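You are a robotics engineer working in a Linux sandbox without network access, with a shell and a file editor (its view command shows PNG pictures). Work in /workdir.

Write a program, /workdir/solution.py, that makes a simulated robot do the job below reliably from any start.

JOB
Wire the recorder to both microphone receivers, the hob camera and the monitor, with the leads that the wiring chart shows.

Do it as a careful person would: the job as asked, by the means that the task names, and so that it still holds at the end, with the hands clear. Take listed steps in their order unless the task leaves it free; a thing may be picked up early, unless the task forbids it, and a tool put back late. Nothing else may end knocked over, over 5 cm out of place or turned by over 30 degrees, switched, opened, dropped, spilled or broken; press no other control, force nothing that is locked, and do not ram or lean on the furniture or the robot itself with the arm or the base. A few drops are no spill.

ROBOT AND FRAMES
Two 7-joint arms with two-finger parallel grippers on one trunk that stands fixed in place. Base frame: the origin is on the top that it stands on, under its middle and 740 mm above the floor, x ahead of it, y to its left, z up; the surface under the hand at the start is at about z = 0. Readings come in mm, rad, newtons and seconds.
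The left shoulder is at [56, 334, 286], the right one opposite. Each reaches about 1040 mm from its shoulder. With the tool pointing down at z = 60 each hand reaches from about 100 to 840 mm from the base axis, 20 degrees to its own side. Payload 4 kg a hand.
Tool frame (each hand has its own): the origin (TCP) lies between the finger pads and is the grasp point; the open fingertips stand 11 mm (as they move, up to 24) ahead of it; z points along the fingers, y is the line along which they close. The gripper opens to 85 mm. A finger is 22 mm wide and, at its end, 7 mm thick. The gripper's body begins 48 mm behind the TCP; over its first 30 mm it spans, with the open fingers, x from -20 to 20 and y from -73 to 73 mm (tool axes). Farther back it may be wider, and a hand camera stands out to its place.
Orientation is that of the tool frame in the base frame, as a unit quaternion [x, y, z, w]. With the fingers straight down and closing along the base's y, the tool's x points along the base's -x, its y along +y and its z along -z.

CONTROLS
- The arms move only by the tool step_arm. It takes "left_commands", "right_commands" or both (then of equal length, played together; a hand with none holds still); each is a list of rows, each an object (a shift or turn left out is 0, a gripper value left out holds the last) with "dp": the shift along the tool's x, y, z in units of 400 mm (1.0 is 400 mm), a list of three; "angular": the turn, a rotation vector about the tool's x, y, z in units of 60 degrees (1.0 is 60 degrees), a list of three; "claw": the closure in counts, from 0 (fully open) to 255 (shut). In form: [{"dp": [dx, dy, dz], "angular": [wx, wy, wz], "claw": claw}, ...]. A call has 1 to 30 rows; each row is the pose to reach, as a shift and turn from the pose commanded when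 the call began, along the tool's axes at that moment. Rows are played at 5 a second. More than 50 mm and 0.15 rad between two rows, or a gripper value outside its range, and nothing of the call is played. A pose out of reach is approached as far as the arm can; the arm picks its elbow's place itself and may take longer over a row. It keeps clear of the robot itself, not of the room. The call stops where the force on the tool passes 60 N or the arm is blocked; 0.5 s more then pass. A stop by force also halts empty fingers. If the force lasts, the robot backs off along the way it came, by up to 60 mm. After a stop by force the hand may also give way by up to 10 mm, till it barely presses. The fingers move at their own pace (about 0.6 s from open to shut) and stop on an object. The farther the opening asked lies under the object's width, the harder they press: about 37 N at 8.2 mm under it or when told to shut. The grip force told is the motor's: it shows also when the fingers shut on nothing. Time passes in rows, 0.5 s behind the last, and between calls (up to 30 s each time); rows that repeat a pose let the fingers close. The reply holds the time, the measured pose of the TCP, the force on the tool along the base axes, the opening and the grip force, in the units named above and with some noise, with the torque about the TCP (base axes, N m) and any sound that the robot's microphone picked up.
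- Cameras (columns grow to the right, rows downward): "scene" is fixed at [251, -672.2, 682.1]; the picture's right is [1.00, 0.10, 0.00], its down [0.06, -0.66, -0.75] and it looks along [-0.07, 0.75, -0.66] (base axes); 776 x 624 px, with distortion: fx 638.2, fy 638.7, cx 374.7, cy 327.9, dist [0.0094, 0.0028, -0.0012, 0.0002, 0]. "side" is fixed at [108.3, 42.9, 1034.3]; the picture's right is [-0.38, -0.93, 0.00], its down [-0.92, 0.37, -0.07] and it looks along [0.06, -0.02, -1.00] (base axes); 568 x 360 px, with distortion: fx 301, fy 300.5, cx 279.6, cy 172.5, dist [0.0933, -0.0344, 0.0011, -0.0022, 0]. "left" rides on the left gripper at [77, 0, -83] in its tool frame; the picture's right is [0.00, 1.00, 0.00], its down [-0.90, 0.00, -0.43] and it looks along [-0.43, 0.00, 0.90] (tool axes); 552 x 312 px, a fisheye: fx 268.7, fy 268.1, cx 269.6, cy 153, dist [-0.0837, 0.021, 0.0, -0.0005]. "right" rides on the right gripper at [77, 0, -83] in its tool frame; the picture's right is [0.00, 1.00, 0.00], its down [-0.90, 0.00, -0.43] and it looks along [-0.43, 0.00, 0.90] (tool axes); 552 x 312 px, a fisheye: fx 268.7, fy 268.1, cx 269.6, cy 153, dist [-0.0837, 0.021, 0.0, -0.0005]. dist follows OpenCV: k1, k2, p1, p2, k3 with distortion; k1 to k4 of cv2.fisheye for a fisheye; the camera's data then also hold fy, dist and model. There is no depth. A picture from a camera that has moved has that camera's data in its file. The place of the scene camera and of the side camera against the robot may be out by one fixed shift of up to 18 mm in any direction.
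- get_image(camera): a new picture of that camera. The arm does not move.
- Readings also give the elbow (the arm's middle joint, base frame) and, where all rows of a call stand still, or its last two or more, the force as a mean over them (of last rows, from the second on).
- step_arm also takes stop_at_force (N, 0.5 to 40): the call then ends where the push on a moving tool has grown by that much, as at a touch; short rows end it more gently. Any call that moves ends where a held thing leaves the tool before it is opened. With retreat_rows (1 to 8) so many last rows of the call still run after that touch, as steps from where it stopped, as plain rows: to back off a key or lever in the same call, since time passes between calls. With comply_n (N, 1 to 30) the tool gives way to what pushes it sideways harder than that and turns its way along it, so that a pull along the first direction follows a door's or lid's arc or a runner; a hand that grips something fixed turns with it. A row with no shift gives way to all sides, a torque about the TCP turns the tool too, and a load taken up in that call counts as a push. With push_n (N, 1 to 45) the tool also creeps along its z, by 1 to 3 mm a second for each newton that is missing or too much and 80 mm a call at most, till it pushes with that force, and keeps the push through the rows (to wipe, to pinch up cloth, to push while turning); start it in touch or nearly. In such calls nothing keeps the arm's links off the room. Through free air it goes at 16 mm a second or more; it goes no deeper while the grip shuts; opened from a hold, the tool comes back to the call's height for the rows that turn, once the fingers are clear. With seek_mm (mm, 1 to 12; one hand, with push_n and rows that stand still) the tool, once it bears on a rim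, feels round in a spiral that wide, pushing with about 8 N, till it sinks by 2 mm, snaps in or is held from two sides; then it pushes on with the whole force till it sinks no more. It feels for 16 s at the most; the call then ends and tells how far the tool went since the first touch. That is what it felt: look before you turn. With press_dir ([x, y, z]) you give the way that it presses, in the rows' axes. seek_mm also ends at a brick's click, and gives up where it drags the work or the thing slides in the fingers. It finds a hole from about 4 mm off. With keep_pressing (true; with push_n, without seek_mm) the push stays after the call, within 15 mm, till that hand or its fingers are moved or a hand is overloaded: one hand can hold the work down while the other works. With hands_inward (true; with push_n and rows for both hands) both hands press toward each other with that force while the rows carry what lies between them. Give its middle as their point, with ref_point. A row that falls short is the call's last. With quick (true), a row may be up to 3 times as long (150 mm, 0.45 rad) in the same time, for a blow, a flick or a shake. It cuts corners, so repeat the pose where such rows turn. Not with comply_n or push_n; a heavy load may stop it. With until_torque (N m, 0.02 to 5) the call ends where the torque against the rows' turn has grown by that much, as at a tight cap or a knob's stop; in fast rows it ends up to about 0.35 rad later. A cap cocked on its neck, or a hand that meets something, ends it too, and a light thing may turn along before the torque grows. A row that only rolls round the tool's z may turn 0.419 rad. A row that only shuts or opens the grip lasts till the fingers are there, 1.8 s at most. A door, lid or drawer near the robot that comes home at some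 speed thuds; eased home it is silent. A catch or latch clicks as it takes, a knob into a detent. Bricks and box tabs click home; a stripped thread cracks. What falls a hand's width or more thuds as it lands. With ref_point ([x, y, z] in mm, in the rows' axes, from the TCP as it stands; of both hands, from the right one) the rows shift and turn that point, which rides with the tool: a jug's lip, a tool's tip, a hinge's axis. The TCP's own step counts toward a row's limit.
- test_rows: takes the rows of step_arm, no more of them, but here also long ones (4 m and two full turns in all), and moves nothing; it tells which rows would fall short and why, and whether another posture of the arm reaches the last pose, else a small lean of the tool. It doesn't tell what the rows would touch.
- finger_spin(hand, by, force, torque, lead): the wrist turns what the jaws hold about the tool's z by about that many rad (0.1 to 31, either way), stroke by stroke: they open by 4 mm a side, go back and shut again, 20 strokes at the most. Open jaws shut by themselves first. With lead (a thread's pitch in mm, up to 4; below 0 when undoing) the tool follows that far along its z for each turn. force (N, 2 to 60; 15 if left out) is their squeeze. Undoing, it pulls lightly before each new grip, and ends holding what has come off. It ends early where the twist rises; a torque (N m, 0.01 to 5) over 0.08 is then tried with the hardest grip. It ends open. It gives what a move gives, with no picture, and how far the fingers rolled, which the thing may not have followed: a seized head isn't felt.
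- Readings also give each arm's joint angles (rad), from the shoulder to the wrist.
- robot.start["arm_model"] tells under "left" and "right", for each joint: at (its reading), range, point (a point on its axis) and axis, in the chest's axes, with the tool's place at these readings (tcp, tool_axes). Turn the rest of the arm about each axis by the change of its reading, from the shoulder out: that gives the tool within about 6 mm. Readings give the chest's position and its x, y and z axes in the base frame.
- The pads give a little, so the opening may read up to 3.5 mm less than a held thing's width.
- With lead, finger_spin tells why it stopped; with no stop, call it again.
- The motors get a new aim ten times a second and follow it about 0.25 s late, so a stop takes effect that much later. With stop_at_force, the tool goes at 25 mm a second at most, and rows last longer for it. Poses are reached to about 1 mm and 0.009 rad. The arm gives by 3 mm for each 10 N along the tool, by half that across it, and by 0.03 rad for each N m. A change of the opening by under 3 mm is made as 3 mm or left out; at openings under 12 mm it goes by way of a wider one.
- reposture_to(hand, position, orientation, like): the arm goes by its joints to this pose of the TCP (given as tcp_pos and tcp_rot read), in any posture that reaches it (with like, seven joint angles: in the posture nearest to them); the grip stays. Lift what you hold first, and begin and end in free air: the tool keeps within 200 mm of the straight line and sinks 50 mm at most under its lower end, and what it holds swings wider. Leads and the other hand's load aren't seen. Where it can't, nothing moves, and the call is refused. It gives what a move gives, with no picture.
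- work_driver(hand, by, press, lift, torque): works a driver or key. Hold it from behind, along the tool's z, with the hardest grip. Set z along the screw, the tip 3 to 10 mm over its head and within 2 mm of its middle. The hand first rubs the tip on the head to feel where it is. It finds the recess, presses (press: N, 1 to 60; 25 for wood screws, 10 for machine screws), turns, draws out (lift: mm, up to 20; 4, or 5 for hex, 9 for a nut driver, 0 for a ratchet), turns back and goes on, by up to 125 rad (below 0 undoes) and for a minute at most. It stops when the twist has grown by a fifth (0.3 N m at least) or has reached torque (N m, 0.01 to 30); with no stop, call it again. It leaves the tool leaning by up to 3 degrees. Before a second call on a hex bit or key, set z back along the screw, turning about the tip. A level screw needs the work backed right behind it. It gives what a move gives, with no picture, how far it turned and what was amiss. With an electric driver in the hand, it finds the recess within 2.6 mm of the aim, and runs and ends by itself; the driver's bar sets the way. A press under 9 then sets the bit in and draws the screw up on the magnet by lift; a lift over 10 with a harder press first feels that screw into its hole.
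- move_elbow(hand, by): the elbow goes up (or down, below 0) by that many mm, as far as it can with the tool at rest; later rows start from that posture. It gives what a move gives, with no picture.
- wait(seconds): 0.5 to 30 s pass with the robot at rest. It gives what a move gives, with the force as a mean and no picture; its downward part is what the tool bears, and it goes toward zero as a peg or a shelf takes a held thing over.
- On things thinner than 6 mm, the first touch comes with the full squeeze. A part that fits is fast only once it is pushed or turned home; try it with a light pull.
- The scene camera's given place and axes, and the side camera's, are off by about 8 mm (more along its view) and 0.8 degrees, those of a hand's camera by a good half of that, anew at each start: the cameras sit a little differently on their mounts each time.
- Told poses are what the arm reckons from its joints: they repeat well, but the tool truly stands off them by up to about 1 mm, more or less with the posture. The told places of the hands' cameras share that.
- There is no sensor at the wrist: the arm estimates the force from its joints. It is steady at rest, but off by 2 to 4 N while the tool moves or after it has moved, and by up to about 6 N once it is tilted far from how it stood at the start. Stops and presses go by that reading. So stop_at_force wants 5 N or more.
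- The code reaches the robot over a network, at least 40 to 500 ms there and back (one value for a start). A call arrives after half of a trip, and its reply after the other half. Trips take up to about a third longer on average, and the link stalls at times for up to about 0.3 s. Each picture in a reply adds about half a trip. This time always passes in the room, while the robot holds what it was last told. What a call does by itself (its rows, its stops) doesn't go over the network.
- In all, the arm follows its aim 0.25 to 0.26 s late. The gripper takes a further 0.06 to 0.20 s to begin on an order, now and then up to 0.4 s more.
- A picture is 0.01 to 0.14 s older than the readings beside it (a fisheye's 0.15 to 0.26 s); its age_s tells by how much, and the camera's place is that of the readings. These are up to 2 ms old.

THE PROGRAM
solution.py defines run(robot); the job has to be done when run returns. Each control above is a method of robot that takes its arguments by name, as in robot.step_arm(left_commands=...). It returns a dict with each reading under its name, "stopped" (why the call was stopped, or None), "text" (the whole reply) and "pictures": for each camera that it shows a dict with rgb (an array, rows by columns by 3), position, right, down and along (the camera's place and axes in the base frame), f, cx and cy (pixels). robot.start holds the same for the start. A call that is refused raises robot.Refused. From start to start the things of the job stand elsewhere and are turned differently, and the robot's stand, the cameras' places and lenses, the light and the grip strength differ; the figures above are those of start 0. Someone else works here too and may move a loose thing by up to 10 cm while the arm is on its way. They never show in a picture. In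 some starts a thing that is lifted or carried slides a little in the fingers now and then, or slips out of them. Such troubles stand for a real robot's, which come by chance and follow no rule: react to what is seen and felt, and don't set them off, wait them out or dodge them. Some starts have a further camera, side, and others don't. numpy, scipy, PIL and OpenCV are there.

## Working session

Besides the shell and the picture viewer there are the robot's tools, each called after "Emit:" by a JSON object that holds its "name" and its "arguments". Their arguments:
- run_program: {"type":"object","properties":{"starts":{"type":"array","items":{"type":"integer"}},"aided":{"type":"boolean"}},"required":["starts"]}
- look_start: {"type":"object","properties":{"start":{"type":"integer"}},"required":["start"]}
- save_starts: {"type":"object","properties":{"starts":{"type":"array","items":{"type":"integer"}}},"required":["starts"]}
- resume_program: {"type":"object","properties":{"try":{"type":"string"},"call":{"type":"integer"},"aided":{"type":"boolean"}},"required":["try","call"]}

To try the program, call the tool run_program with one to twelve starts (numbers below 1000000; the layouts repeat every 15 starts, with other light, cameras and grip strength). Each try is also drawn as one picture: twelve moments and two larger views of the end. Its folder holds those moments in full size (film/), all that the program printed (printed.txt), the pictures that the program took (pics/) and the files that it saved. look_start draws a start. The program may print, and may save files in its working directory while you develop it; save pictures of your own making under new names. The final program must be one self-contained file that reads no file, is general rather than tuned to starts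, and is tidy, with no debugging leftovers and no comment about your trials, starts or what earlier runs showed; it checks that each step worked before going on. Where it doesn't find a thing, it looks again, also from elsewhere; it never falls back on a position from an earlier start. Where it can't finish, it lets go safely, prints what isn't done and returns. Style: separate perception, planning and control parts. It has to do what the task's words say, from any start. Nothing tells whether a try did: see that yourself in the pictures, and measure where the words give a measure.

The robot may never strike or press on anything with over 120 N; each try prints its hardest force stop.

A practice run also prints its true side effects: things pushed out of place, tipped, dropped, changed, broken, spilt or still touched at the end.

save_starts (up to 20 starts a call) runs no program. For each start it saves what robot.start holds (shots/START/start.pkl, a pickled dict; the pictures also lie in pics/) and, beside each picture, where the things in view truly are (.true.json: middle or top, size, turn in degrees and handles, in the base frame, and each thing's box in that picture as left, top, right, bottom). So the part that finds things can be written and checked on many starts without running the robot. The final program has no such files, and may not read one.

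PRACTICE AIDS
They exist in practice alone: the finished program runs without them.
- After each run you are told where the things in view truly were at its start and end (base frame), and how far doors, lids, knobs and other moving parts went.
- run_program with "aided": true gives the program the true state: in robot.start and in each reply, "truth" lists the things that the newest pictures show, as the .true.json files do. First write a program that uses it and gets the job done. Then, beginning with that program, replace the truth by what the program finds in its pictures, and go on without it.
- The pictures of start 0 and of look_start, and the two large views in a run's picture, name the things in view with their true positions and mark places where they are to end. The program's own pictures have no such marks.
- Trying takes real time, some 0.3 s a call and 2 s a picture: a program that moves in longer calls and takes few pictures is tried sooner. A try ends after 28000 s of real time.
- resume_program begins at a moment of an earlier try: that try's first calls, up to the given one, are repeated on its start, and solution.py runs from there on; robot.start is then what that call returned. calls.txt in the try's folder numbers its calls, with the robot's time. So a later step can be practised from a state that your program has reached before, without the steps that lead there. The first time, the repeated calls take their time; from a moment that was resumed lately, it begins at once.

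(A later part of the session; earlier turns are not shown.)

```bash
cd /workdir && ls && wc -l src/*.py && md5sum tmp/final_v10.py && diff -r src src_v10
```

```text
__pycache__
build.sh
pics
runs
shots
solution.py
src
src_v1
src_v10
src_v2
src_v2b
src_v3
src_v4
src_v5
src_v6
src_v7
src_v8
src_v9
start0
tmp
   143 src/1_geometry.py
   279 src/2_perception.py
   421 src/2b_plugs.py
   320 src/3a_arm.py
    13 src/3b_views.py
   609 src/3c_moves.py
   335 src/4_control.py
   250 src/5_job.py
  2370 total
38e0aec5b1a2a6b4048b99171a7eb166  tmp/final_v10.py
diff -r src/2b_plugs.py src_v10/2b_plugs.py
409,413d408
<     def plugged_cables(self):
<         """Points of the leads that are in at both ends. These have no slack to give, and lie over the loose ones."""
<         colours = [plug.colour for plug in self.inserted.values()]
<         return np.vstack([np.empty((0, 3))] + [self.cables[one] for one in self.shapes if colours.count(one) == 2])
< 
diff -r src/3a_arm.py src_v10/3a_arm.py
188d187
<         self.refused = {side: np.empty((0, 7)) for side in arms}    # postures that the robot found no way to
199,207d197
<     def note_refusal(self, side, posture):
<         self.refused[side] = np.vstack([self.refused[side], posture])
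< 
<     def posture_cost(self, side, now, postures):
<         """What speaks against going to each of the postures: its way, and that much the same was refused."""
<         way = np.abs(postures - now)
<         apart = np.abs(postures[:, None] - self.refused[side])[..., :4].max(axis=2).min(axis=1, initial=np.inf)
<         return 0.25 * way.max(axis=1) + 0.05 * way.sum(axis=1) + np.interp(apart, (0.2, 0.45), (8, 0))
< 
272c262
<         costs = costs[reachable][index] + 0.5 * np.abs(swivel) + self.room.posture_cost(side, now, postures)
---
>         costs = costs[reachable][index] + 0.5 * np.abs(swivel) + travel_cost(now, postures)
320a311,314
> 
> 
> def travel_cost(now, postures):
>     return 0.25 * np.abs(postures - now).max(axis=-1) + 0.05 * np.abs(postures - now).sum(axis=-1)
diff -r src/3c_moves.py src_v10/3c_moves.py
521d520
<         """Pulls at the cable. One away from the devices must not take the fingers to a lead that is plugged in."""
536,539c535
<         tugging = level_gap(self.table.plugged_cables(), tips[:, 3:], 40, most=5)
<         outward = np.maximum(-pull[:, 0], 0) / 50
<         options["cost"] = (options.cost + np.interp(crossing, (-6, 5), (4, 0)) * (1 + outward)
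<                            + np.interp(tugging, (-15, 5), (3, 0)) * outward)
---
>         options["cost"] = options.cost + np.interp(crossing, (-6, 5), (4, 0)) * (1 + np.maximum(-pull[:, 0], 0) / 50)
588c584
<             costs = options.cost[index] + surcharge + 0.5 * np.abs(swivel) + self.room.posture_cost(side, now, postures)
---
>             costs = options.cost[index] + surcharge + 0.5 * np.abs(swivel) + travel_cost(now, postures)
diff -r src/4_control.py src_v10/4_control.py
157,163c157,160
<         for stretch in (0.7, 0.25):
<             try:
<                 return hand.repose(self.models[side], self.router.route(side, hand.posture, posture, others), stretch)
<             except Refusal:
<                 continue
<         self.room.note_refusal(side, posture)
<         raise Setback(f"the robot found no way for the {side} arm")
---
>         try:
>             hand.repose(self.models[side], self.router.route(side, hand.posture, posture, others), stretch=0.7)
>         except Refusal:
>             hand.repose(self.models[side], self.router.route(side, hand.posture, posture, others), stretch=0.25)
```

```bash
cd /workdir && cat src/4_control.py
```

```text
# ======================================================================================
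# Control
# ======================================================================================

class Refusal(Setback):
    """The robot turned a call down, and nothing moved."""


class Link:
    """The line to the robot, with its latest readings."""

    def __init__(self, robot):
        self.robot = robot
        self.reading = robot.start
        self.sounds = []        # a snap for each plug that went home, a pop for each that came out

    def ask(self, name, **arguments):
        try:
            return getattr(self.robot, name)(**arguments)
        except self.robot.Refused as refusal:
            raise Refusal(f"{name} was refused: {refusal}") from refusal

    def act(self, name, **arguments):
        self.reading = self.ask(name, **arguments)
        self.sounds += re.findall("snap|pop", str(self.reading.get("heard")))
        return self.reading


class Hand:
    """One arm with its gripper and camera."""
    CLAW_COUNTS = ((0, 22, 38.4, 85.3), (255, 190, 140, 0))

    def __init__(self, link, side):
        self.link = link
        self.side = side
        self.camera = Camera(link.reading["pictures"][side], self.pose)

    def _read(self, name):
        return np.array(self.link.reading[f"{self.side}_{name}"], float)

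    @property
    def pose(self):
        return frame(self._read("tcp_pos"), Rotation.from_quat(self._read("tcp_rot")).as_matrix())

    @property
    def posture(self):
        return self._read("joint angles")

    @property
    def width(self):
        return float(self._read("width"))

    def picture(self):
        self.link.act("wait", seconds=0.5)
        shot = self.link.ask("get_image", camera=self.side)["pictures"][self.side]
        return Picture(shot["rgb"], self.camera, self.pose)

    def _rows(self, poses, stride, start=None):
        """Rows of step_arm that pass through the poses, at most stride mm apart."""
        start = self.pose if start is None else start
        origin, rows = inverse(start), []
        for last, pose in zip([start, *poses], poses):
            distance, angle = separation(last, pose)
            count = max(1, int(np.ceil(max(distance / stride, angle / 0.12))))
            for share in np.arange(1, count + 1) / count:
                step = origin @ blend(last, pose, share)
                spin = Rotation.from_matrix(step[:3, :3]).as_rotvec()
                rows.append({"dp": (step[:3, 3] / 400).tolist(), "angular": (spin / rad(60)).tolist()})
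        return rows

    def _step(self, rows, **options):
        return self.link.act("step_arm", **{f"{self.side}_commands": rows}, **options)

    def can_glide(self, poses):
        rows = self._rows(poses, np.inf)[:30]
        return "fall short" not in self.link.ask("test_rows", **{f"{self.side}_commands": rows})["text"]

    def glide(self, poses, stride=35, **guard):
        """Moves the tool through the poses on straight lines and makes sure that it arrived."""
        poses = list(poses)
        while poses:
            count = max(n for n in range(1, len(poses) + 1) if n == 1 or len(self._rows(poses[:n], stride)) < 30)
            for way in (poses[:count], poses[count - 1:count]):
                rows = self._rows(way, stride)
                stopped = self._step(rows + rows[-1:], **guard)["stopped"]
                distance, angle = separation(self.pose, way[-1])
                if stopped or distance < 3 and angle < 0.04:
                    break
            if stopped or distance > 5 or angle > 0.06:
                raise Setback(f"the {self.side} hand did not arrive ({stopped or f'{distance:.0f} mm short'})")
            poses = poses[count:]

    def feel(self, pose, force, stride=4):
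        """Moves slowly toward the pose until something pushes back; tells whether it did.

        Where the tool falls short without a stop, its aim is taken back to where it is.
        """
        stride = max(stride, separation(self.pose, pose)[0] / 29)
        stopped = self._step(self._rows([pose], stride), stop_at_force=force)["stopped"]
        if not stopped and separation(self.pose, pose)[0] > 5:
            self._step(self._rows([self.pose], 20, start=pose))
        return bool(stopped)

    def seek(self, direction, tip, force):
        """Feels round for a hole and pushes into it. The tool gives way about the tip, a point in its own frame."""
        self._step([{}] * 10, push_n=force, seek_mm=5, press_dir=(self.pose[:3, :3].T @ direction).tolist(),
                   ref_point=tip.tolist())

    def open_to(self, width):
        """Sets the opening; 0 shuts the fingers on whatever is between them."""
        self._step([{"claw": int(round(np.interp(width, *self.CLAW_COUNTS)))}] * 2)

    def repose(self, arm, way, stretch):
        """Goes through the postures by the joints, in stretches short enough to keep to the planned line."""
        for posture in way:
            count = int(np.ceil(np.abs(posture - self.posture).max() / stretch))
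            for like in np.linspace(self.posture, posture, count + 1)[1:]:
                pose = arm.pose(like)
                orientation = Rotation.from_matrix(pose[:3, :3]).as_quat()
                stopped = self.link.act("reposture_to", hand=self.side, position=pose[:3, 3].tolist(),
                                        orientation=orientation.tolist(), like=like.tolist())["stopped"]
                if stopped or separation(self.pose, pose)[0] > 15:
                    raise Setback(f"the {self.side} arm did not arrive ({stopped or 'out of reach'})")


class Arms:
    """Moves one arm at a time through free air, with the other parked at its own side."""

    def __init__(self, robot):
        self.link = Link(robot)
        self.hands = {side: Hand(self.link, side) for side in SIDES}
        self.models = {side: ArmModel(robot.start, side) for side in SIDES}
        self.room = Room(self.models)
        self.cameras = [block(x, y, z, bottom=z) for x, y, z in
                        (shot["position"] for name, shot in robot.start["pictures"].items() if name not in SIDES)]
        self.router = Router(self.room)
        self.parked = set()

    @property
    def working_hand(self):
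        return self.hands[min(SIDES, key=self.change_cost)]

    def rise(self):
        """Lifts both hands off their starting places, up and away from the chart."""
        for hand in self.hands.values():
            x, _, z = hand.pose[:3, 3]
            hand.glide([shift(min(0, 380 - x), 0, max(0, 400 - z)) @ hand.pose], stride=45)
            hand.open_to(TRAVEL_OPENING)

    def _obstacle(self, side):
        return self.room.arm_blocks(side, self.hands[side].posture)

    def _travel(self, side, posture):
        hand, others = self.hands[side], self._obstacle(opposite(side))
        for stretch in (0.7, 0.25):
            try:
                return hand.repose(self.models[side], self.router.route(side, hand.posture, posture, others), stretch)
            except Refusal:
                continue
        self.room.note_refusal(side, posture)
        raise Setback(f"the robot found no way for the {side} arm")

    def park(self, side):
        """Brings the hand out to the arm's own side, and away from the fixed cameras."""
        if side in self.parked:
            return
        x, y, _ = self.models[side].base
        forward, outward, heading = grid((-100, 0, 120, 240), (330, 240), rad(np.arange(0, 360, 30)))
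        poses = shift(x + forward, y + np.sign(y) * outward, 400) @ pointing_down(heading, 0)
        hiding = 1 - gap(self.cameras, hand_balls(poses, TRAVEL_OPENING), HAND_RADII, most=150) / 150
        costs = 3 * hiding + (330 - outward) / 100 + np.abs(forward - 60) / 200
        others = self._obstacle(opposite(side))
        posture = self.router.best_posture(side, self.hands[side].posture, poses, costs, others)[1]
        if posture is None:
            raise Setback(f"no place to park the {side} arm")
        self._travel(side, posture)
        self.parked.add(side)

    def go(self, side, posture):
        self.park(opposite(side))
        self.parked.discard(side)
        self._travel(side, posture)
        return self.hands[side]

    def retire(self):
        """Leaves both hands well clear of the work."""
        for side in sorted(SIDES, key=lambda side: self.hands[side].pose[2, 3]):
            try:
                self.park(side)
            except Setback as setback:
                print(f"The {side} arm stays where it is: {setback}.")

    def starts(self):
        """Each arm's posture, with what it costs to change over to that arm."""
        return {side: (hand.posture, self.change_cost(side)) for side, hand in self.hands.items()}

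    def change_cost(self, side):
        return 1.0 if side in self.parked and opposite(side) not in self.parked else 0.0

    def look(self, poses, costs, sides=SIDES):
        """Takes a picture from the best of the tool poses that an arm can reach, or gives None."""
        options = [(*self.router.best_posture(side, self.hands[side].posture, poses, costs + self.change_cost(side),
                                              self.room.parked(opposite(side))), side) for side in sides]
        for _, posture, side in sorted(options, key=lambda option: option[0]):
            try:
                if posture is not None:
                    return self.go(side, posture).picture()
            except Setback as setback:
                print(f"No look with the {side} hand: {setback}.")
        return None


class Handling:
    """Carries out a move with one hand, which already hovers over its spot."""
    SNAG = 11           # a pull of so many N on the cable ends a carry
    UNPLUG = 25         # the same while a plug is drawn out of its socket
    PUSH = 30           # on a plug that is to go home
    GIVE = 35           # the arm may have to aim so many mm beyond home to push that hard

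    def __init__(self, hand, move):
        self.hand = hand
        self.move = move
        self.path = move.path
        self.taken = False
        self.felt_width = 0

    @property
    def holding(self):
        return self.taken and self.hand.width > 2

    def _check_hold(self, square=False):
        """Makes sure by their opening that the fingers hold the thing, and if asked that they hold it squarely."""
        under, over = self.move.leeway
        if not -under < self.hand.width - self.move.width < (1.8 if square else over):
            raise Setback(f"the fingers hold {self.hand.width:.1f} mm instead of {self.move.width:.1f} mm")

    def take(self):
        """Feels its way down to the table, shuts the fingers and makes sure of what they hold."""
        hand, grasp = self.hand, self.path[GRASP]
        hand.open_to(self.move.opening)
        if not hand.can_glide(self.path[:GRASP + 1]):
            raise Setback("the hand can't reach down there")
        hand.glide(self.path[:ABOVE + 1], stride=25)
        height = hand.pose[2, 3] - grasp[2, 3] + 1.2 if hand.feel(shift(z=-5) @ grasp, force=6) else 0
        if height > 4.5:
            raise Setback(f"the fingers met something {height:.0f} mm too early")
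        hand.glide([shift(z=height) @ grasp])
        hand.open_to(0)
        self.felt_width = hand.width
        self.path = shift(z=hand.pose[2, 3] - grasp[2, 3]) @ self.path
        self._check_hold()
        self.taken = True
        self._check_hold(square=bool(self.move.socket))

    def carry(self):
        """Goes along the path up to its last step."""
        pull = self.UNPLUG if self.move.plug.socket else self.SNAG
        self.hand.glide(self.path[GRASP + 1:-1], stride=22, stop_at_force=pull)
        self._check_hold()

    def lay_down(self):
        if self.hand.feel(self.path[-1], force=7) and self.hand.pose[2, 3] > self.path[-1][2, 3] + 6:
            raise Setback("something lies in the place that was to be free")

    def put_back(self, way):
        """Goes back as far as the cable lets it, and feels its way down from there."""
        try:
            self.hand.glide(way[:-1], stride=22, stop_at_force=self.SNAG)
        finally:
            self.hand.feel(shift(z=way[-1][2, 3] - self.hand.pose[2, 3]) @ self.hand.pose, force=7)

    def plug_in(self, socket):
        """From just before the socket's mouth, feels the plug in and pushes till it snaps home."""
        hand, plug, home = self.hand, self.move.plug, self.path[-1]
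        seat = socket.pose @ shift(-BODY_HALF)
        stand_off = socket.shape.tip_length + STAND_OFF
        picture = hand.picture()
        ahead = find_along(picture, plug.colour, plug.shape, seat @ shift(-stand_off), np.arange(-10, 10.1, 0.5))
        if ahead is None:
            raise Setback("the plug has shifted in the fingers")
        if sleeve_darkness(picture, seat @ shift(ahead - stand_off)) < 0.1:
            raise Setback("the plug is back to front")
        for _ in range(3):
            depth = self._push_home(socket, home)
            if depth is None:
                return
            jammed = hand.pose
            if depth > 4:
                home = straightened(home, jammed, socket)
            outward = -seat[:3, 0]
            hand.glide([shift(*((depth + 8) * outward)) @ jammed, shift(*(stand_off * outward)) @ home], stride=6)
            self._check_hold(square=True)
        raise Setback("the plug did not go home")

    def _push_home(self, socket, home):
        """Gives None once the plug has snapped in, else how deep its tip got."""
        hand, inward, length = self.hand, socket.pose[:3, 0], socket.shape.tip_length
        heard_before = len(hand.link.sounds)

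        def snapped():
            return "snap" in hand.link.sounds[heard_before:]

        def depth():
            return length + (hand.pose[:3, 3] - home[:3, 3]) @ inward

        touched = hand.feel(shift(*(8 * inward)) @ home, force=7) or snapped()
        if touched and not snapped() and depth() < 9:
            hand.seek(inward, place(inverse(home) @ socket.pose, [[length, 0, 0]])[0], self.PUSH)
            if snapped():
                return None
        if touched and depth() > 2:
            hand.feel(shift(*((length - depth() + self.GIVE) * inward)) @ hand.pose, self.PUSH, stride=2)
        return None if snapped() else depth()

    def let_go(self, room):
        """Opens the fingers and draws them out upward between their pads' planes, then also away from the devices.

        There they spread and narrow to shed any cable that has caught behind a pad, and feel that they are free.
        """
        hand = self.hand
        hand.open_to(max(hand.width + 10, self.move.release if self.taken else self.move.opening))
        closing = hand.pose[:3, 1]
        clear = shift(*(28 * unit(np.array([0, 0, 1]) - closing[2] * closing))) @ hand.pose
        back = 15 if self.move.socket and clear[2, 3] > self.path[-1][2, 3] + 15 else 0
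        above = shift(-back, 0, max(125 - clear[2, 3], 25)) @ clear
        hand.glide([clear])
        for _ in range(3):
            hand.feel(above, force=self.SNAG)
            hand.open_to(room.widest_opening(hand.pose, hand.width))
            hand.open_to(TRAVEL_OPENING)
            if not hand.feel(shift(z=55) @ above, force=self.SNAG):
                return
        raise Setback("something holds the fingers back")
```

```bash
cd /workdir && cat src/3a_arm.py && cat tmp/t63.py
```

```text
# ======================================================================================
# Planning: the arms and the room
# ======================================================================================

FINGERTIP = 23.5        # ahead of the TCP, at the openings used here
FINGER_HALF = 11
TRAVEL_OPENING = 45
FULL_OPENING = 85
CAMERA_ON_TOOL = shift(77, 0, -83) @ turn("y", -rad(25.5)) @ turn("z", np.pi / 2)


# Balls that fill the hand, in the tool frame: x, y when shut, share of the opening added to y, z, radius.
FINGER_BALLS = [(sx * x, sy * y, sy * share, z, radius) for x, y, share, z, radius in (
    (7.5, 3.5, 0.5, 20, 3.6), (0, 3.5, 0.5, 20, 3.6), (7.5, 3.7, 0.5, 13, 3.8), (6.5, 5, 0.5, 4, 5),
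    (5, 10, 0.5, -12, 9), (4, 21, 0.5, -27, 11), (5, 28, 0.5, -50, 12), (5, 44, 0.25, -72, 14),
    (0, 12, 0, -45, 20), (0, 15, 0, -80, 28))
    for sx in ((1, -1) if x else (1,)) for sy in (1, -1)]
WRIST_BALLS = [(0, 0, 0, -112, 40), (83, 0, 0, -97, 27), (52, 0, 0, -108, 18), (-42, 0, 0, -120, 20),
               *((62, y, 0, -160, 23) for y in (-28, 0, 28)), *((0, 0, 0, z, 47) for z in range(-150, -311, -40))]
HAND_BALLS = np.array(FINGER_BALLS + WRIST_BALLS, float)
HAND_RADII = HAND_BALLS[:, 4]
TIPS = slice(0, 10)
BULK = slice(14, None)


def hand_balls(poses, opening):
    """The middles of the hand's balls at tool poses; the opening may differ from pose to pose."""
    spread = np.asarray(opening, float)[..., None, None] * HAND_BALLS[:, 2:3] * [0, 1, 0]
    return place(poses, HAND_BALLS[:, [0, 1, 3]] + spread)


class ArmModel:
    """Kinematics of one arm. Every method takes whole arrays of postures or poses."""
    LINK_RADIUS = 50
    SWIVELS = rad([0, -25, 25, -50, 50])

    def __init__(self, start, side):
        told = start["arm_model"][side]
        chest = np.array(start["chest position"], float)
        self.side = side
        self.limits = np.array(told["range"], float)
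        self._set_axes(np.array(told["point"]) + chest, unit(np.array(told["axis"], float)))
        straight = self.links(-np.array(told["at"], float))
        self._set_axes(*self._joints(straight))
        self.tool = straight[-1] @ frame(told["tcp"] + chest, np.array(told["tool_axes"]).T)
        self.base, self.shoulder, self.elbow, self.wrist = self.points[[0, 1, 3, 5]]
        self.upper_arm = np.linalg.norm(self.elbow - self.shoulder)
        self.forearm = np.linalg.norm(self.wrist - self.elbow)
        self.wrist_on_tool = place(inverse(self.tool), [self.wrist])

    def _set_axes(self, points, axes):
        self.points, self.axes = points, axes
        self.twists = np.zeros((7, 4, 4))
        self.twists[:, :3, :3] = np.cross(np.eye(3), axes[:, None])
        self.twists[:, :3, 3] = np.cross(points, axes)

    def _joints(self, links):
        return place(links, self.points[:, None])[..., 0, :], (links[..., :3, :3] @ self.axes[..., None])[..., 0]

    def links(self, postures):
        angles = postures[..., None, None]
        links = np.eye(4) + np.sin(angles) * self.twists + (1 - np.cos(angles)) * (self.twists @ self.twists)
        for joint in range(1, 7):
            links[..., joint, :, :] = links[..., joint - 1, :, :] @ links[..., joint, :, :]
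        return links

    def pose(self, postures):
        return self.links(postures)[..., 6, :, :] @ self.tool

    def link_points(self, postures):
        """Points along the upper arm (the first seven) and the forearm."""
        joints = self._joints(self.links(postures))[0]
        return np.concatenate([np.linspace(joints[..., 1, :], joints[..., 3, :], 7, axis=-2),
                               np.linspace(joints[..., 3, :], joints[..., 5, :], 6, axis=-2)[..., 1:, :]], axis=-2)

    def joint_margin(self, postures):
        """How far the nearest joint is from its limit; the elbow's bend can't be shared, so needs less."""
        room = np.minimum(postures - self.limits[:, 0], self.limits[:, 1] - postures)
        return (room + np.array([0, 0, 0, 0.13, 0, 0, 0])).min(axis=-1)

    def reach_margin(self, poses):
        """How far inside the arm's reach the poses lie; below 0 they are too near or too far."""
        stretch = np.linalg.norm(place(poses, self.wrist_on_tool)[..., 0, :] - self.shoulder, axis=-1)
        length = self.upper_arm + self.forearm
        return np.minimum(stretch - 0.335 * length, 0.99 * length - stretch)

    def in_reach(self, poses):
        return self.reach_margin(poses) > 0

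    def settle(self, postures, poses, rounds=2):
        """The postures that reach the poses with the least joint motion, and whether they do."""
        for _ in range(rounds):
            links = self.links(postures)
            now = links[..., 6, :, :] @ self.tool
            points, axes = self._joints(links)
            error = np.concatenate([(poses[..., :3, 3] - now[..., :3, 3]) / 1000,
                                    np.cross(now[..., :3, :3], poses[..., :3, :3], axis=-2).sum(axis=-1) / 2], axis=-1)
            effect = np.concatenate([np.cross(axes, now[..., None, :3, 3] - points) / 1000, axes], axis=-1)
            pull = np.linalg.solve(np.swapaxes(effect, -1, -2) @ effect + 1e-5 * np.eye(6), error[..., None])
            step = (effect @ pull)[..., 0]
            postures = postures + np.clip(step, -0.5, 0.5)
        return postures, np.abs(step).max(axis=-1) < 0.08

    def follow(self, postures, paths):
        """The postures along paths (n, m, 4, 4) as the arm would take them, and whether it gets through."""
        steps, sound = [], True
        for index in range(paths.shape[1]):
            postures, reached = self.settle(postures, paths[:, index])
            steps.append(postures)
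            sound = sound & reached
        return np.stack(steps, axis=1), sound

    def postures_for(self, poses):
        """All postures for poses (n, 4, 4) with the elbow swivelled from its highest place.

        Gives the number of the pose, the swivel and the posture for each one that is in range.
        """
        index, swivel, shoulder_way, wrist_way = grid(np.arange(len(poses)), self.SWIVELS, (1, -1), (1, -1))
        poses = poses[index]
        reach = place(poses, self.wrist_on_tool)[:, 0] - self.shoulder
        stretch = np.linalg.norm(reach, axis=1, keepdims=True)
        along = reach / stretch
        across = unit(np.cross([0, 0, 1], along))
        outward = np.cos(swivel)[:, None] * np.cross(along, across) + np.sin(swivel)[:, None] * across
        cosine = np.clip((self.upper_arm ** 2 + stretch ** 2 - self.forearm ** 2)
                         / (2 * self.upper_arm * stretch), -1, 0.999)
        upper = cosine * along + np.sqrt(1 - cosine ** 2) * outward
        fore = unit(reach - self.upper_arm * upper)
        hinge = unit(np.cross(upper, fore))
        upper_axes, fore_axes = (np.stack([np.cross(hinge, link), hinge, link], axis=-1) for link in (upper, fore))
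        hand_axes = np.swapaxes(fore_axes, 1, 2) @ poses[:, :3, :3] @ self.tool[:3, :3].T
        bend = np.arccos((upper * fore).sum(axis=1))
        angles = np.column_stack([*self._zyz(upper_axes, shoulder_way), bend, *self._zyz(hand_axes, wrist_way)])
        postures, sound = self.settle(angles * np.sign(self.axes.sum(axis=1)), poses, rounds=4)
        postures = wrap(postures)
        sound &= self.joint_margin(postures) > 0.15
        return index[sound], swivel[sound], postures[sound]

    @staticmethod
    def _zyz(axes, way):
        return (np.arctan2(way * axes[:, 1, 2], way * axes[:, 0, 2]), way * np.arccos(np.clip(axes[:, 2, 2], -1, 1)),
                np.arctan2(way * axes[:, 2, 1], -way * axes[:, 2, 0]))


def block(x, y, top, half_x=0.0, half_y=0.0, radius=0.0, heading=0.0, bottom=-1000.0):
    """An upright obstacle: a rectangle grown by a radius, between two heights."""
    return x, y, top, half_x, half_y, radius, heading, bottom


def block_at(pose, start, end, half_width, top, **more):
    """A block that reaches from start to end along the x axis of a pose."""
    x, y, _ = place(pose, [[(start + end) / 2, 0, 0]])[0]
    return block(x, y, top, (end - start) / 2, half_width, heading=heading_of(pose), **more)


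def gap(blocks, centres, radii, most=60.0):
    """The least distance of a set of balls (..., n, 3) from the blocks, counted up to most."""
    least = np.full(centres.shape[:-1], most)
    radii = np.broadcast_to(radii, least.shape)
    x, y, z = np.moveaxis(centres, -1, 0)
    underside = z - radii - most
    for middle_x, middle_y, top, half_x, half_y, radius, heading, bottom in blocks:
        near = underside < top
        dx, dy, height = x[near] - middle_x, y[near] - middle_y, z[near]
        cos, sin = np.cos(heading), np.sin(heading)
        out_x, out_y = np.abs(cos * dx + sin * dy) - half_x, np.abs(cos * dy - sin * dx) - half_y
        beside = np.maximum(np.hypot(np.maximum(out_x, 0), np.maximum(out_y, 0)) - radius, 0)
        over = np.maximum(np.maximum(height - top, bottom - height), 0)
        least[near] = np.minimum(least[near], np.hypot(beside, over) - radii[near])
    return least.min(axis=-1)


class Room:
    """What stands fixed round the work: the robot's own mast and arms, the devices, the chart, the wall."""
    BEHIND = ((140, 200), (210, 370), (390, 2000))      # from how far behind the sockets all is occupied, and how high
    CEILING = [block(0, 0, 2000, 2000, 2000, bottom=1000)]
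    MAST = [block(0, 0, 47, radius=52), block(-23, 0, 115, 93, 30, bottom=86)] + [
        block(-0.2 * max(top - 150, 0), 0, top, radius=32 if top > 100 else 22, bottom=top - 100)
        for top in range(100, 1101, 100)]

    def __init__(self, arms):
        self.arms = arms
        self.devices = [block_at(shift(np.mean(SEARCH_RANGE)), depth, 900, 2000, top)
                        for depth, top in ((-30, 180), *self.BEHIND)]
        self.margins = []
        self.refused = {side: np.empty((0, 7)) for side in arms}    # postures that the robot found no way to

    def set_devices(self, sockets):
        """Puts the devices where their sockets were found; all round them counts as occupied."""
        poses = {name: socket.pose for name, socket in sockets.items()}
        poses["recorder"] = blend(poses["MIC 1"], poses["MON"], 0.5)
        self.devices = [block_at(poses[name], *box) for name, boxes in DEVICE_BOXES.items() for box in boxes]
        self.devices += [block_at(poses["recorder"], depth, 900, 2000, top) for depth, top in self.BEHIND]
        sideways = [socket.pose[1, 3] for socket in sockets.values()]
        self.margins = [block(0, y, 130, 2000, 1000) for y in (max(sideways) + 1230, min(sideways) - 1230)]

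    def note_refusal(self, side, posture):
        self.refused[side] = np.vstack([self.refused[side], posture])

    def posture_cost(self, side, now, postures):
        """What speaks against going to each of the postures: its way, and that much the same was refused."""
        way = np.abs(postures - now)
        apart = np.abs(postures[:, None] - self.refused[side])[..., :4].max(axis=2).min(axis=1, initial=np.inf)
        return 0.25 * way.max(axis=1) + 0.05 * way.sum(axis=1) + np.interp(apart, (0.2, 0.45), (8, 0))

    @staticmethod
    def column(arm):
        x, y, _ = arm.base
        return [block(x, y, 220, radius=50), block(x, y, 350, radius=62, bottom=220)]

    def parked(self, side):
        """The upper arm stands upright over its column while an arm is parked."""
        x, y, _ = self.arms[side].base
        return [block(x, y, 780, radius=70, bottom=350)]

    def fixed(self):
        columns = [part for arm in self.arms.values() for part in self.column(arm)]
        return self.MAST + self.CEILING + self.devices + self.margins + columns

    def widest_opening(self, pose, least):
        """How far the fingers can spread at the pose."""
        openings = np.linspace(least, FULL_OPENING, 9)
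        fingers = hand_balls(pose, openings)[:, :len(FINGER_BALLS)]
        return openings[gap(self.fixed(), fingers, HAND_RADII[:len(FINGER_BALLS)]) > 4].max(initial=least)

    def arm_blocks(self, side, posture):
        """An arm that stands still, as an obstacle to the other."""
        arm = self.arms[side]
        hand = place(arm.pose(posture), [(0, 0, z) for z in (-230, -150, -70, -20)])
        points = np.concatenate([arm.link_points(posture), hand])
        radii = [55] * (len(points) - 4) + [80] * 4
        return [block(x, y, z + r, radius=r, bottom=z - r) for (x, y, z), r in zip(points, radii)]

    def link_gap(self, side, postures, others):
        """How far the arm's links keep from the room, from other blocks, and from its own hand and column."""
        arm = self.arms[side]
        points = arm.link_points(postures)
        foreign = self.MAST + self.devices + self.margins + others + self.column(self.arms[opposite(side)])
        hand = hand_balls(arm.pose(postures), TRAVEL_OPENING)[..., len(FINGER_BALLS) - 8:, None, :]
        own = np.linalg.norm(hand - points[..., None, :5, :], axis=-1).min(axis=-1) - HAND_RADII[len(FINGER_BALLS) - 8:]
        return np.minimum.reduce([gap(foreign, points, arm.LINK_RADIUS), own.min(axis=-1) - arm.LINK_RADIUS,
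                                  gap(self.column(arm), points[..., 6:, :], arm.LINK_RADIUS),
                                  points[..., 2].min(axis=-1) - 150])


def opposite(side):
    return SIDES[1 - SIDES.index(side)]


class Router:
    """Finds postures for the empty hand and ways between them, well above the things on the table."""
    FLOOR = 62
    CLEARANCE = 12

    def __init__(self, room):
        self.room = room
        self.random = np.random.default_rng(0)

    def clearance(self, side, postures, others):
        hand = hand_balls(self.room.arms[side].pose(postures), TRAVEL_OPENING)
        return np.minimum.reduce([gap(self.room.fixed() + others, hand, HAND_RADII),
                                  (hand[..., 2] - HAND_RADII).min(axis=-1) - self.FLOOR + self.CLEARANCE,
                                  self.room.link_gap(side, postures, others)])

    def best_posture(self, side, now, poses, costs, others):
        """The cheapest free posture for any of the poses, with its cost; the way there counts too."""
        arm = self.room.arms[side]
        reachable = arm.in_reach(poses)
        index, swivel, postures = arm.postures_for(poses[reachable])
        costs = costs[reachable][index] + 0.5 * np.abs(swivel) + self.room.posture_cost(side, now, postures)
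        for chunk in np.array_split(np.argsort(costs), len(costs) // 100 + 1):
            free = chunk[self.clearance(side, postures[chunk], others) > 2 * self.CLEARANCE]
            if len(free):
                return costs[free[0]], postures[free[0]]
        return np.inf, None

    def route(self, side, start, goal, others):
        """Postures to pass through, on straight lines in joint space, ending with the goal."""
        limits = self.room.arms[side].limits
        at_ends = self.clearance(side, np.array([start, goal]), others)

        def is_free(first, second):
            way = np.linspace(first, second, int(np.abs(second - first).max() / 0.03) + 2)
            from_ends = np.abs(way[:, None] - [start, goal]).max(axis=2)
            needed = np.minimum((at_ends - 1 + 20 * from_ends).min(axis=1), 2 * self.CLEARANCE)
            return (self.clearance(side, way, others) > needed).all()

        if is_free(start, goal):
            return [goal]
        for spread in (0.25, 0.5, 0.9, 1.4):
            nodes = start + self.random.uniform(-0.2, 1.2, (400, 1)).clip(0, 1) * (goal - start)
            nodes = np.clip(nodes + self.random.normal(0, spread, nodes.shape), limits[:, 0] + 0.1, limits[:, 1] - 0.1)
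            nodes = np.vstack([start, goal, nodes[self.clearance(side, nodes, others) > 3 * self.CLEARANCE][:120]])
            way = self._search(nodes, is_free)
            if way:
                return way
        raise Setback(f"no free way for the {side} arm")

    @staticmethod
    def _search(nodes, is_free):
        """The shortest free way from node 0 to node 1; an edge is checked only once it is on a shortest way."""
        lengths = np.linalg.norm(nodes[:, None] - nodes, axis=2) ** 1.3 + 0.6
        checked = set()
        for _ in range(250):
            previous = csgraph.dijkstra(lengths, indices=0, return_predecessors=True)[1]
            way = [1]
            while way[0] > 0:
                way.insert(0, previous[way[0]])
            if way[0] < 0:
                return None
            for edge in zip(way, way[1:]):
                if edge not in checked and not is_free(*nodes[list(edge)]):
                    lengths[edge] = lengths[edge[::-1]] = np.inf
                    break
                checked.add(edge)
            else:
                return list(nodes[way[1:]])
        return None
import sys; sys.path.insert(0,'/workdir/tmp')
from dev import *
from collections import Counter
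C=Counter()
for d in sorted(glob.glob('/workdir/runs/04[478]_*/log.pkl')):
    log=pickle.load(open(d,'rb')); start=log[0][2]; last=start
    for i,(n,kw,r) in enumerate(log):
        if n=='reposture_to':
            o=opposite(kw['hand'])
            if abs(last[o+'_tcp_pos'][1])>540 and abs(last[o+'_tcp_pos'][2]-400)<3:
                C[(o[0],tuple(np.round(last[o+'_joint angles'][:4],1).tolist()),tuple((np.round(np.array(last[o+'_elbow'])/10)*10).astype(int).tolist()),isinstance(r,str))]+=1
        if isinstance(r,dict) and 'clock' in r: last=r
for k,v in sorted(C.items(),key=lambda kv:(kv[0][0],abs(kv[0][2][1]))):
    if k[3] or v>60: print(k,v)
```

```bash
cd /workdir && cat src/5_job.py && cat build.sh && ls runs | tail -20
```

```text
# ======================================================================================
# The job
# ======================================================================================

class Survey:
    """Finds and names the sockets, calibrates the hand cameras on them and reads the chart."""

    def __init__(self, arms):
        self.arms = arms
        self.pictures = []
        self.sightings = []

    def _look(self, side, target, heading, distance):
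        picture = self.arms.look(*views(target, heading, 35, distance), sides=(side,))
        if picture:
            self.pictures.append(picture)
            self.sightings += find_plates(picture)

    def find_sockets(self):
        for side, y, distance in (("right", -170, 300), ("left", 170, 300), ("left", 500, 300), ("right", -500, 300),
                                  ("right", -80, 240), ("right", 120, 240), ("left", 350, 240), ("left", 650, 240)):
            self._look(side, (np.mean(SEARCH_RANGE), y, SOCKET_HEIGHT), 0, distance)
            sockets = name_sockets(locate_sockets(self.sightings))
            if sockets:
                self.arms.room.set_devices(sockets)
                return sockets
        raise Setback("the sockets were not all found")

    def calibrate(self, side, sockets):
        """Looks at the sockets within the arm's reach from both sides and from the front."""
        base = self.arms.models[side].base
        places = np.array([socket.pose[:3, 3] for socket in sockets.values()])
        middle = places.mean(axis=0)
        middle[1] = np.clip((middle[1] + base[1]) / 2, places[:, 1].min() + 100, places[:, 1].max() - 100)
        for heading, distance in ((35, 230), (0, 210), (-35, 230))[::1 if side == "left" else -1]:
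            self._look(side, middle, heading, distance)

    def read_chart(self, sockets):
        x, y, _ = sockets["CAM"].pose[:3, 3] + [CHART_BEHIND, 0, 0]
        for beside, distance in ((0, 450), (150, 430), (-150, 430), (0, 560)):
            picture = self.arms.look(*views((x, y + beside, 200), 0, 65, distance))
            colours = picture and read_chart(picture, x)
            if colours:
                return dict(zip(colours, CHART_ROWS))
        raise Setback("the wiring chart could not be read")

    def run(self):
        """Gives the sockets by name, and the names of each lead's two sockets by its colour."""
        sockets = self.find_sockets()
        self.calibrate("left", sockets)
        leads = self.read_chart(sockets)
        self.calibrate("right", sockets)
        sockets = name_sockets(locate_sockets(self.sightings)) or sockets
        self.arms.room.set_devices(sockets)
        measure_ground(self.pictures, sockets)
        return sockets, leads


class Wiring:
    """Plugs in one lead after the other, looking at the table anew before every move."""
    ROUNDS = 4
    MOVES_FOR_A_LEAD = 12   # in each round
    CLEARING_MOVES = 3      # to get another lead's plugs away from a lead's sockets
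    STANDING_OUT = 2.7      # a plug that is further out than this is not home

    def __init__(self, arms, sockets, leads):
        self.arms = arms
        self.sockets = sockets
        self.leads = leads
        self.colours = {name: colour for colour, names in leads.items() for name in names}
        self.table = Table(sockets, {colour: sockets[names[0]].shape for colour, names in leads.items()})
        self.planner = MovePlanner(arms.room, self.table, sockets)
        self.seated = set()     # sockets whose plug was heard to snap in and is seen to be home
        self.clearing_left = dict.fromkeys(leads, self.CLEARING_MOVES)

    def open_sockets(self, colour):
        return [name for name in self.leads[colour] if name not in self.seated]

    def inspect(self, names):
        """Looks at the sockets from close by, and once more from the side at those that don't seem right."""
        for heading in (0, 30):
            waiting, names = sorted(names, key=lambda name: self.sockets[name].pose[1, 3]), []
            while waiting:
                places = np.array([self.sockets[name].pose[:3, 3] for name in waiting])
                count = np.sum(places[:, 1] < places[0, 1] + 150)
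                picture = self.arms.look(*views(places[:count].mean(axis=0), heading, 15, 180 + 12 * count))
                for name in waiting[:count]:
                    out = picture and self.table.inspect(picture, name, self.colours[name])
                    if out is None or out > self.STANDING_OUT:
                        names.append(name)
                waiting = waiting[count:]
        self.seated -= set(names)

    def _look_down(self, x, y, distance):
        picture = self.arms.look(*views((x, y, 0), 0, 0, distance))
        if picture:
            self.table.add(picture)

    def find_plugs(self, colour):
        """Looks down from both sides of where the lead was last seen, then from elsewhere, then along its cable."""
        table = self.table
        y = table.last_seen.get(colour, np.mean([self.sockets[name].pose[1, 3] for name in self.leads[colour]]))
        way = 1 if self.arms.working_hand.pose[1, 3] < y else -1
        spots = ((130, -100), (130, 100), (130, -260), (130, 260), (210, 0), (60, 0), (130, -450), (130, 450))
        for number, (before, beside) in enumerate(spots):
            well_seen = all(plug.sure and table.baseline(plug) > 110 for plug in table.loose(colour))
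            if not table.missing(colour) and (well_seen or number > 3):
                break
            self._look_down(table.ground.front - before, y + way * beside, 400)
        for _ in range(4):
            if table.missing(colour) and (spot := table.unexplored(colour)) is not None:
                self._look_down(*spot[:2], 220)
        return table.loose(colour)

    def tasks(self, colour):
        """What could be moved next for the lead, the most pressing first, as plugs with the sockets to make way for.

        Another lead's plug that lies close before one of its sockets would later be out of the fingers' reach.
        """
        names = self.open_sockets(colour)
        part_way = [self.table.inserted[name] for name in names if name in self.table.inserted]
        places = np.array([self.sockets[name].pose[:2, 3] for name in names])
        in_the_way = [plug for plug in self.table.plugs if plug.colour != colour and self.open_sockets(plug.colour)
                      and (np.abs(plug.place - places) < CRAMPED - 10).all(axis=1).any()]
        clearing = [([plug], names) for plug in in_the_way if self.clearing_left[colour] > 0]
        return [([plug], ()) for plug in part_way] + clearing + [(self.table.loose(colour), ())]

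    def choose(self, colour):
        for plugs, make_way in self.tasks(colour):
            names = self.open_sockets(plugs[0].colour if plugs else colour)
            move = self.planner.best_move(plugs, names, self.arms.starts(), make_way=make_way)
            if move:
                return move, make_way
        return None, ()

    def _hover(self, move):
        try:
            return self.arms.go(move.side, move.posture)
        except Setback:
            self.planner.note_failure(move)
            raise

    def plan(self, colour):
        """Chooses a move, brings the hand over its spot, and settles the move from a close look."""
        self.find_plugs(colour)
        for tolerance in (2, 4, np.inf):
            move, make_way = self.choose(colour)
            if move is None:
                return None
            hand = self._hover(move)
            if move.plug.socket:
                return move
            self.table.add(hand.picture())
            plugs = list(filter(move.plug.is_at, self.table.plugs))
            if not plugs:
                self.table.forget(but_last=True)
                raise Setback("a plug no longer lies where it was seen")
            settled = self.planner.best_move(plugs, self.open_sockets(move.plug.colour), {move.side: (hand.posture, 0)},
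                                             near=move.spot, make_way=make_way)
            if settled and settled.cost < move.cost + tolerance:
                self.clearing_left[colour] -= bool(make_way)
                return settled
            self.planner.failed.append(move.path[GRASP])
        return None

    def carry_out(self, move):
        handling = Handling(self.arms.hands[move.side], move)
        heard_before = len(self.arms.link.sounds)
        touched = {move.plug.socket} - {None}
        try:
            handling.take()
            handling.carry()
            if move.socket:
                touched.add(move.socket)
                handling.plug_in(self.sockets[move.socket])
                self.seated.add(move.socket)
            else:
                handling.lay_down()
        except Setback:
            self.planner.note_failure(move)
            if handling.holding:
                touched = {move.plug.socket} - {None}
                handling.put_back(self.planner.way_back(move, handling.hand.pose))
            raise
        finally:
            if handling.taken and not touched:
                self.planner.note_shift(move, handling.hand.pose)
            self.table.note_width(move.plug, handling.felt_width)
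            self.table.forget()
            self._withdraw(handling)
            if "pop" in self.arms.link.sounds[heard_before:]:
                touched |= set(self.table.inserted)
            self.inspect(touched)

    def _withdraw(self, handling):
        try:
            handling.let_go(self.arms.room)
        except Setback as setback:
            print(f"On letting go, {setback}.")

    def wire(self, colour):
        impasses = 0
        for _ in range(self.MOVES_FOR_A_LEAD):
            if not self.open_sockets(colour) or impasses == 2:
                return
            try:
                move = self.plan(colour)
                if move:
                    self.carry_out(move)
                else:
                    impasses += 1
                    self.table.forget()
            except Setback as setback:
                print(f"The {colour} lead: {setback}.")

    def order(self):
        """The leads in the job's order; of the two microphones', the one with a plug nearer the devices goes first."""
        first, second, *rest = self.leads
        nearness = {colour: max((plug.place[0] for plug in self.find_plugs(colour)), default=0)
                    for colour in (first, second)}
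        return sorted(nearness, key=nearness.get, reverse=True) + rest

    def run(self):
        colours = self.order()
        for _ in range(self.ROUNDS):
            for colour in colours:
                self.wire(colour)
            self.inspect(self.seated)
            if len(self.seated) == len(self.sockets):
                return


def run(robot):
    arms = Arms(robot)
    wiring = None
    try:
        arms.rise()
        wiring = Wiring(arms, *Survey(arms).run())
        wiring.run()
    except Setback as setback:
        print(f"Stopped: {setback}.")
    finally:
        arms.retire()
    missing = [name for row in CHART_ROWS for name in row if wiring is None or name not in wiring.seated]
    if missing:
        print(f"Not done: no plug is home in {', '.join(missing)}.")
    else:
        print("All four leads are plugged in at both ends.")
#!/bin/bash
# usage: build.sh [extra files appended for development]
cd /workdir; cat src/[1-5]*.py > tmp/main.py; cat tmp/main.py "$@" > solution.py; python -m py_compile solution.py && wc -l solution.py
045_start611
046_start612
046_start613
046_start614
046_start621
046_start623
046_start625
046_start626
046_start627
046_start636
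046_start639
047_start488
047_start623
047_start639
048_start488
048_start53
048_start623
048_start639
048_start69
048_start84
```

```bash
cd /workdir && python tmp/t63.py; cat tmp/dev.py; cat tmp/x_log.py
```

```text
('l', (-0.1, 0.5, 1.8, 1.5), (250, 360, 660), False) 133
('l', (-1.1, 0.1, 0.1, 1.5), (70, 360, 700), False) 73
('l', (0.2, -0.3, 1.5, 1.6), (-40, 360, 690), False) 95
('l', (-0.1, 0.5, 1.8, 1.5), (250, 360, 660), True) 28
('l', (0.2, -0.3, 1.4, 1.6), (-50, 370, 690), False) 138
('l', (-1.2, 0.1, 0.1, 1.5), (70, 370, 700), False) 97
('l', (-1.1, 0.1, 0.1, 1.5), (70, 370, 700), False) 177
('l', (-1.2, 0.1, -0.0, 1.5), (70, 370, 700), False) 104
('l', (-1.1, 0.1, 0.1, 1.5), (70, 370, 700), True) 3
('l', (-2.2, 0.3, -1.4, 1.4), (-20, 420, 690), False) 112
('l', (0.7, -0.3, 1.6, 1.5), (-20, 420, 690), False) 219
('l', (-2.2, 0.3, -1.4, 1.4), (-20, 420, 690), True) 1
('l', (-2.2, 0.3, -1.3, 1.4), (-20, 420, 690), True) 1
('r', (0.2, -0.3, 1.4, 1.6), (-40, -360, 690), False) 82
('r', (0.2, -0.3, 1.5, 1.6), (-40, -360, 690), False) 233
('r', (0.2, -0.3, 1.4, 1.6), (-50, -360, 690), False) 75
('r', (-1.1, 0.1, 0.1, 1.5), (70, -360, 700), False) 151
('r', (0.2, -0.3, 1.4, 1.6), (-60, -370, 690), False) 427
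('r', (0.2, -0.3, 1.4, 1.6), (-50, -370, 690), False) 295
('r', (-1.2, 0.1, 0.1, 1.5), (70, -370, 700), False) 135
('r', (-1.2, 0.1, 0.0, 1.5), (70, -370, 700), False) 97
('r', (-0.9, 0.2, 0.0, 1.3), (110, -410, 700), False) 166
import pickle,time,sys,glob,os
os.system(f'cat /workdir/src/[1-5]*.py > /workdir/tmp/m{os.getpid()}.tmp; mv /workdir/tmp/m{os.getpid()}.tmp /workdir/tmp/main.py')
sys.path.insert(0,'/workdir/tmp')
from main import *
import main
np.set_printoptions(precision=2,suppress=True,linewidth=180)
def load(run):
    d=min(glob.glob(f'/workdir/runs/{run}*'),key=len)
    return pickle.load(open(d+'/log.pkl','rb'))
def tool(r,s): return frame(r[s+'_tcp_pos'],Rotation.from_quat(r[s+'_tcp_rot']).as_matrix())
def pictures(log):
    out={}; last=log[0][2]; cams={s:Camera(last['pictures'][s],tool(last,s)) for s in SIDES}
    for i,(n,kw,r) in enumerate(log):
        if n=='get_image':
            s=kw['camera']; p=Picture(r['pictures'][s]['rgb'],cams[s],tool(last,s)); p.reading=last; p.n=i; p.side=s; out[i]=p
        elif isinstance(r,dict) and 'clock' in r: last=r
    return out
def truth(start):
    import json
    T={}
    for f in glob.glob(f'/workdir/shots/{start%15}/pics/*.true.json'):
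        for t in json.load(open(f))['things']:
            if 'plug' in t['name']:
                h=rad(t['yaw']+90); back=10 if 'jack' in t['name'] else -0.5
                T[(t['name'].split()[0],t['centre'][0]-back*np.cos(h),t['centre'][1]-back*np.sin(h))]=wrap(h)
    return [(*k,v) for k,v in T.items()]
def show(ims,cols,scale=1,gain=1.0):
    from mont import mont
    mont([np.ascontiguousarray(np.clip(i,0,255).astype(np.uint8)[...,::-1] if i.ndim==3 else np.dstack([np.clip(i,0,255).astype(np.uint8)]*3)) for i in ims],cols,scale,'/workdir/tmp/v.png',gain)
def surveyed(run):
    P=list(pictures(load(run)).values())
    k=[i for i,p in enumerate(P) if i>5 and p.eye[2]>350 and abs(p.tool[2,2])>.95][0]
    S=[p for p in P[:k] if abs(p.tool[2,2])>.62]
    d=min(glob.glob(f'/workdir/runs/{run}*'),key=len)+'/survey.pkl'
    if os.path.exists(d):
        cams,poses=pickle.load(open(d,'rb'))
        for p in P: p.camera.mount,p.camera.ground=cams[p.side]
        return P,{n:Socket(JACK if r else VIDEO,T,[]) for n,(r,T) in poses.items()}
    N=name_sockets(locate_sockets([s for p in S for s in find_plates(p)])); measure_ground(S,N)
    pickle.dump(({p.side:(p.camera.mount,p.camera.ground) for p in P},{n:(s.shape.round,s.pose) for n,s in N.items()}),open(d,'wb'))
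    return P,N
def draw(p,blocks,k=3,gain=1.6):
    im=np.clip(cv2.resize(p.rgb,None,fx=k,fy=k,interpolation=cv2.INTER_CUBIC)*gain,0,255).astype(np.uint8)
    for x,y,top,hx,hy,r,h,bot in blocks:
        if hy>500: continue
        T=shift(x,y,0)@turn('z',h); hx+=r; hy+=r
        c=np.array([[-hx,-hy],[hx,-hy],[hx,hy],[-hx,hy],[-hx,-hy]])
        L=[(np.r_[a,top],np.r_[b,top]) for a,b in zip(c,c[1:])]+[(np.r_[a,max(bot,0)],np.r_[a,top]) for a in c[[0,3]]]
        for a,b in L:
            cv2.polylines(im,[np.int32((p.project(place(T,np.linspace(a,b,10)))+.5)*k-.5)],False,(255,0,255),1)
    return im
SH=dict(red=JACK,blue=JACK,yellow=VIDEO,green=VIDEO); ROWS=dict(zip(SH,CHART_ROWS))
def describe(m):
    if m is None: return 'NONE'
    g=m.path[GRASP]; e=m.path[-1]; hd=lambda T:np.degrees(np.arctan2(-T[0,1],T[1,1])+0)
    return f"{m.cost:.1f} {m.side} {'cable' if m.width<6 else 'body'} plug{m.plug.place.round()} h{np.degrees(heading_of(m.plug.pose)):.0f} spot{m.spot.round()} hand{hd(g):.0f} tilt{np.degrees(np.arcsin(-g[2,0])):.0f} open{m.opening:.0f} -> {m.socket or e[:2,3].round()} h{hd(e):.0f} q{m.posture.round(1)}"

_carry_out = Wiring.carry_out
def carry_out(self, move):
    print('plan', describe(move), 'draped', self.planner.draped, 'minx', move.path[GRASP:, 0, 3].min().round())
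    _carry_out(self, move)
Wiring.carry_out = carry_out
```

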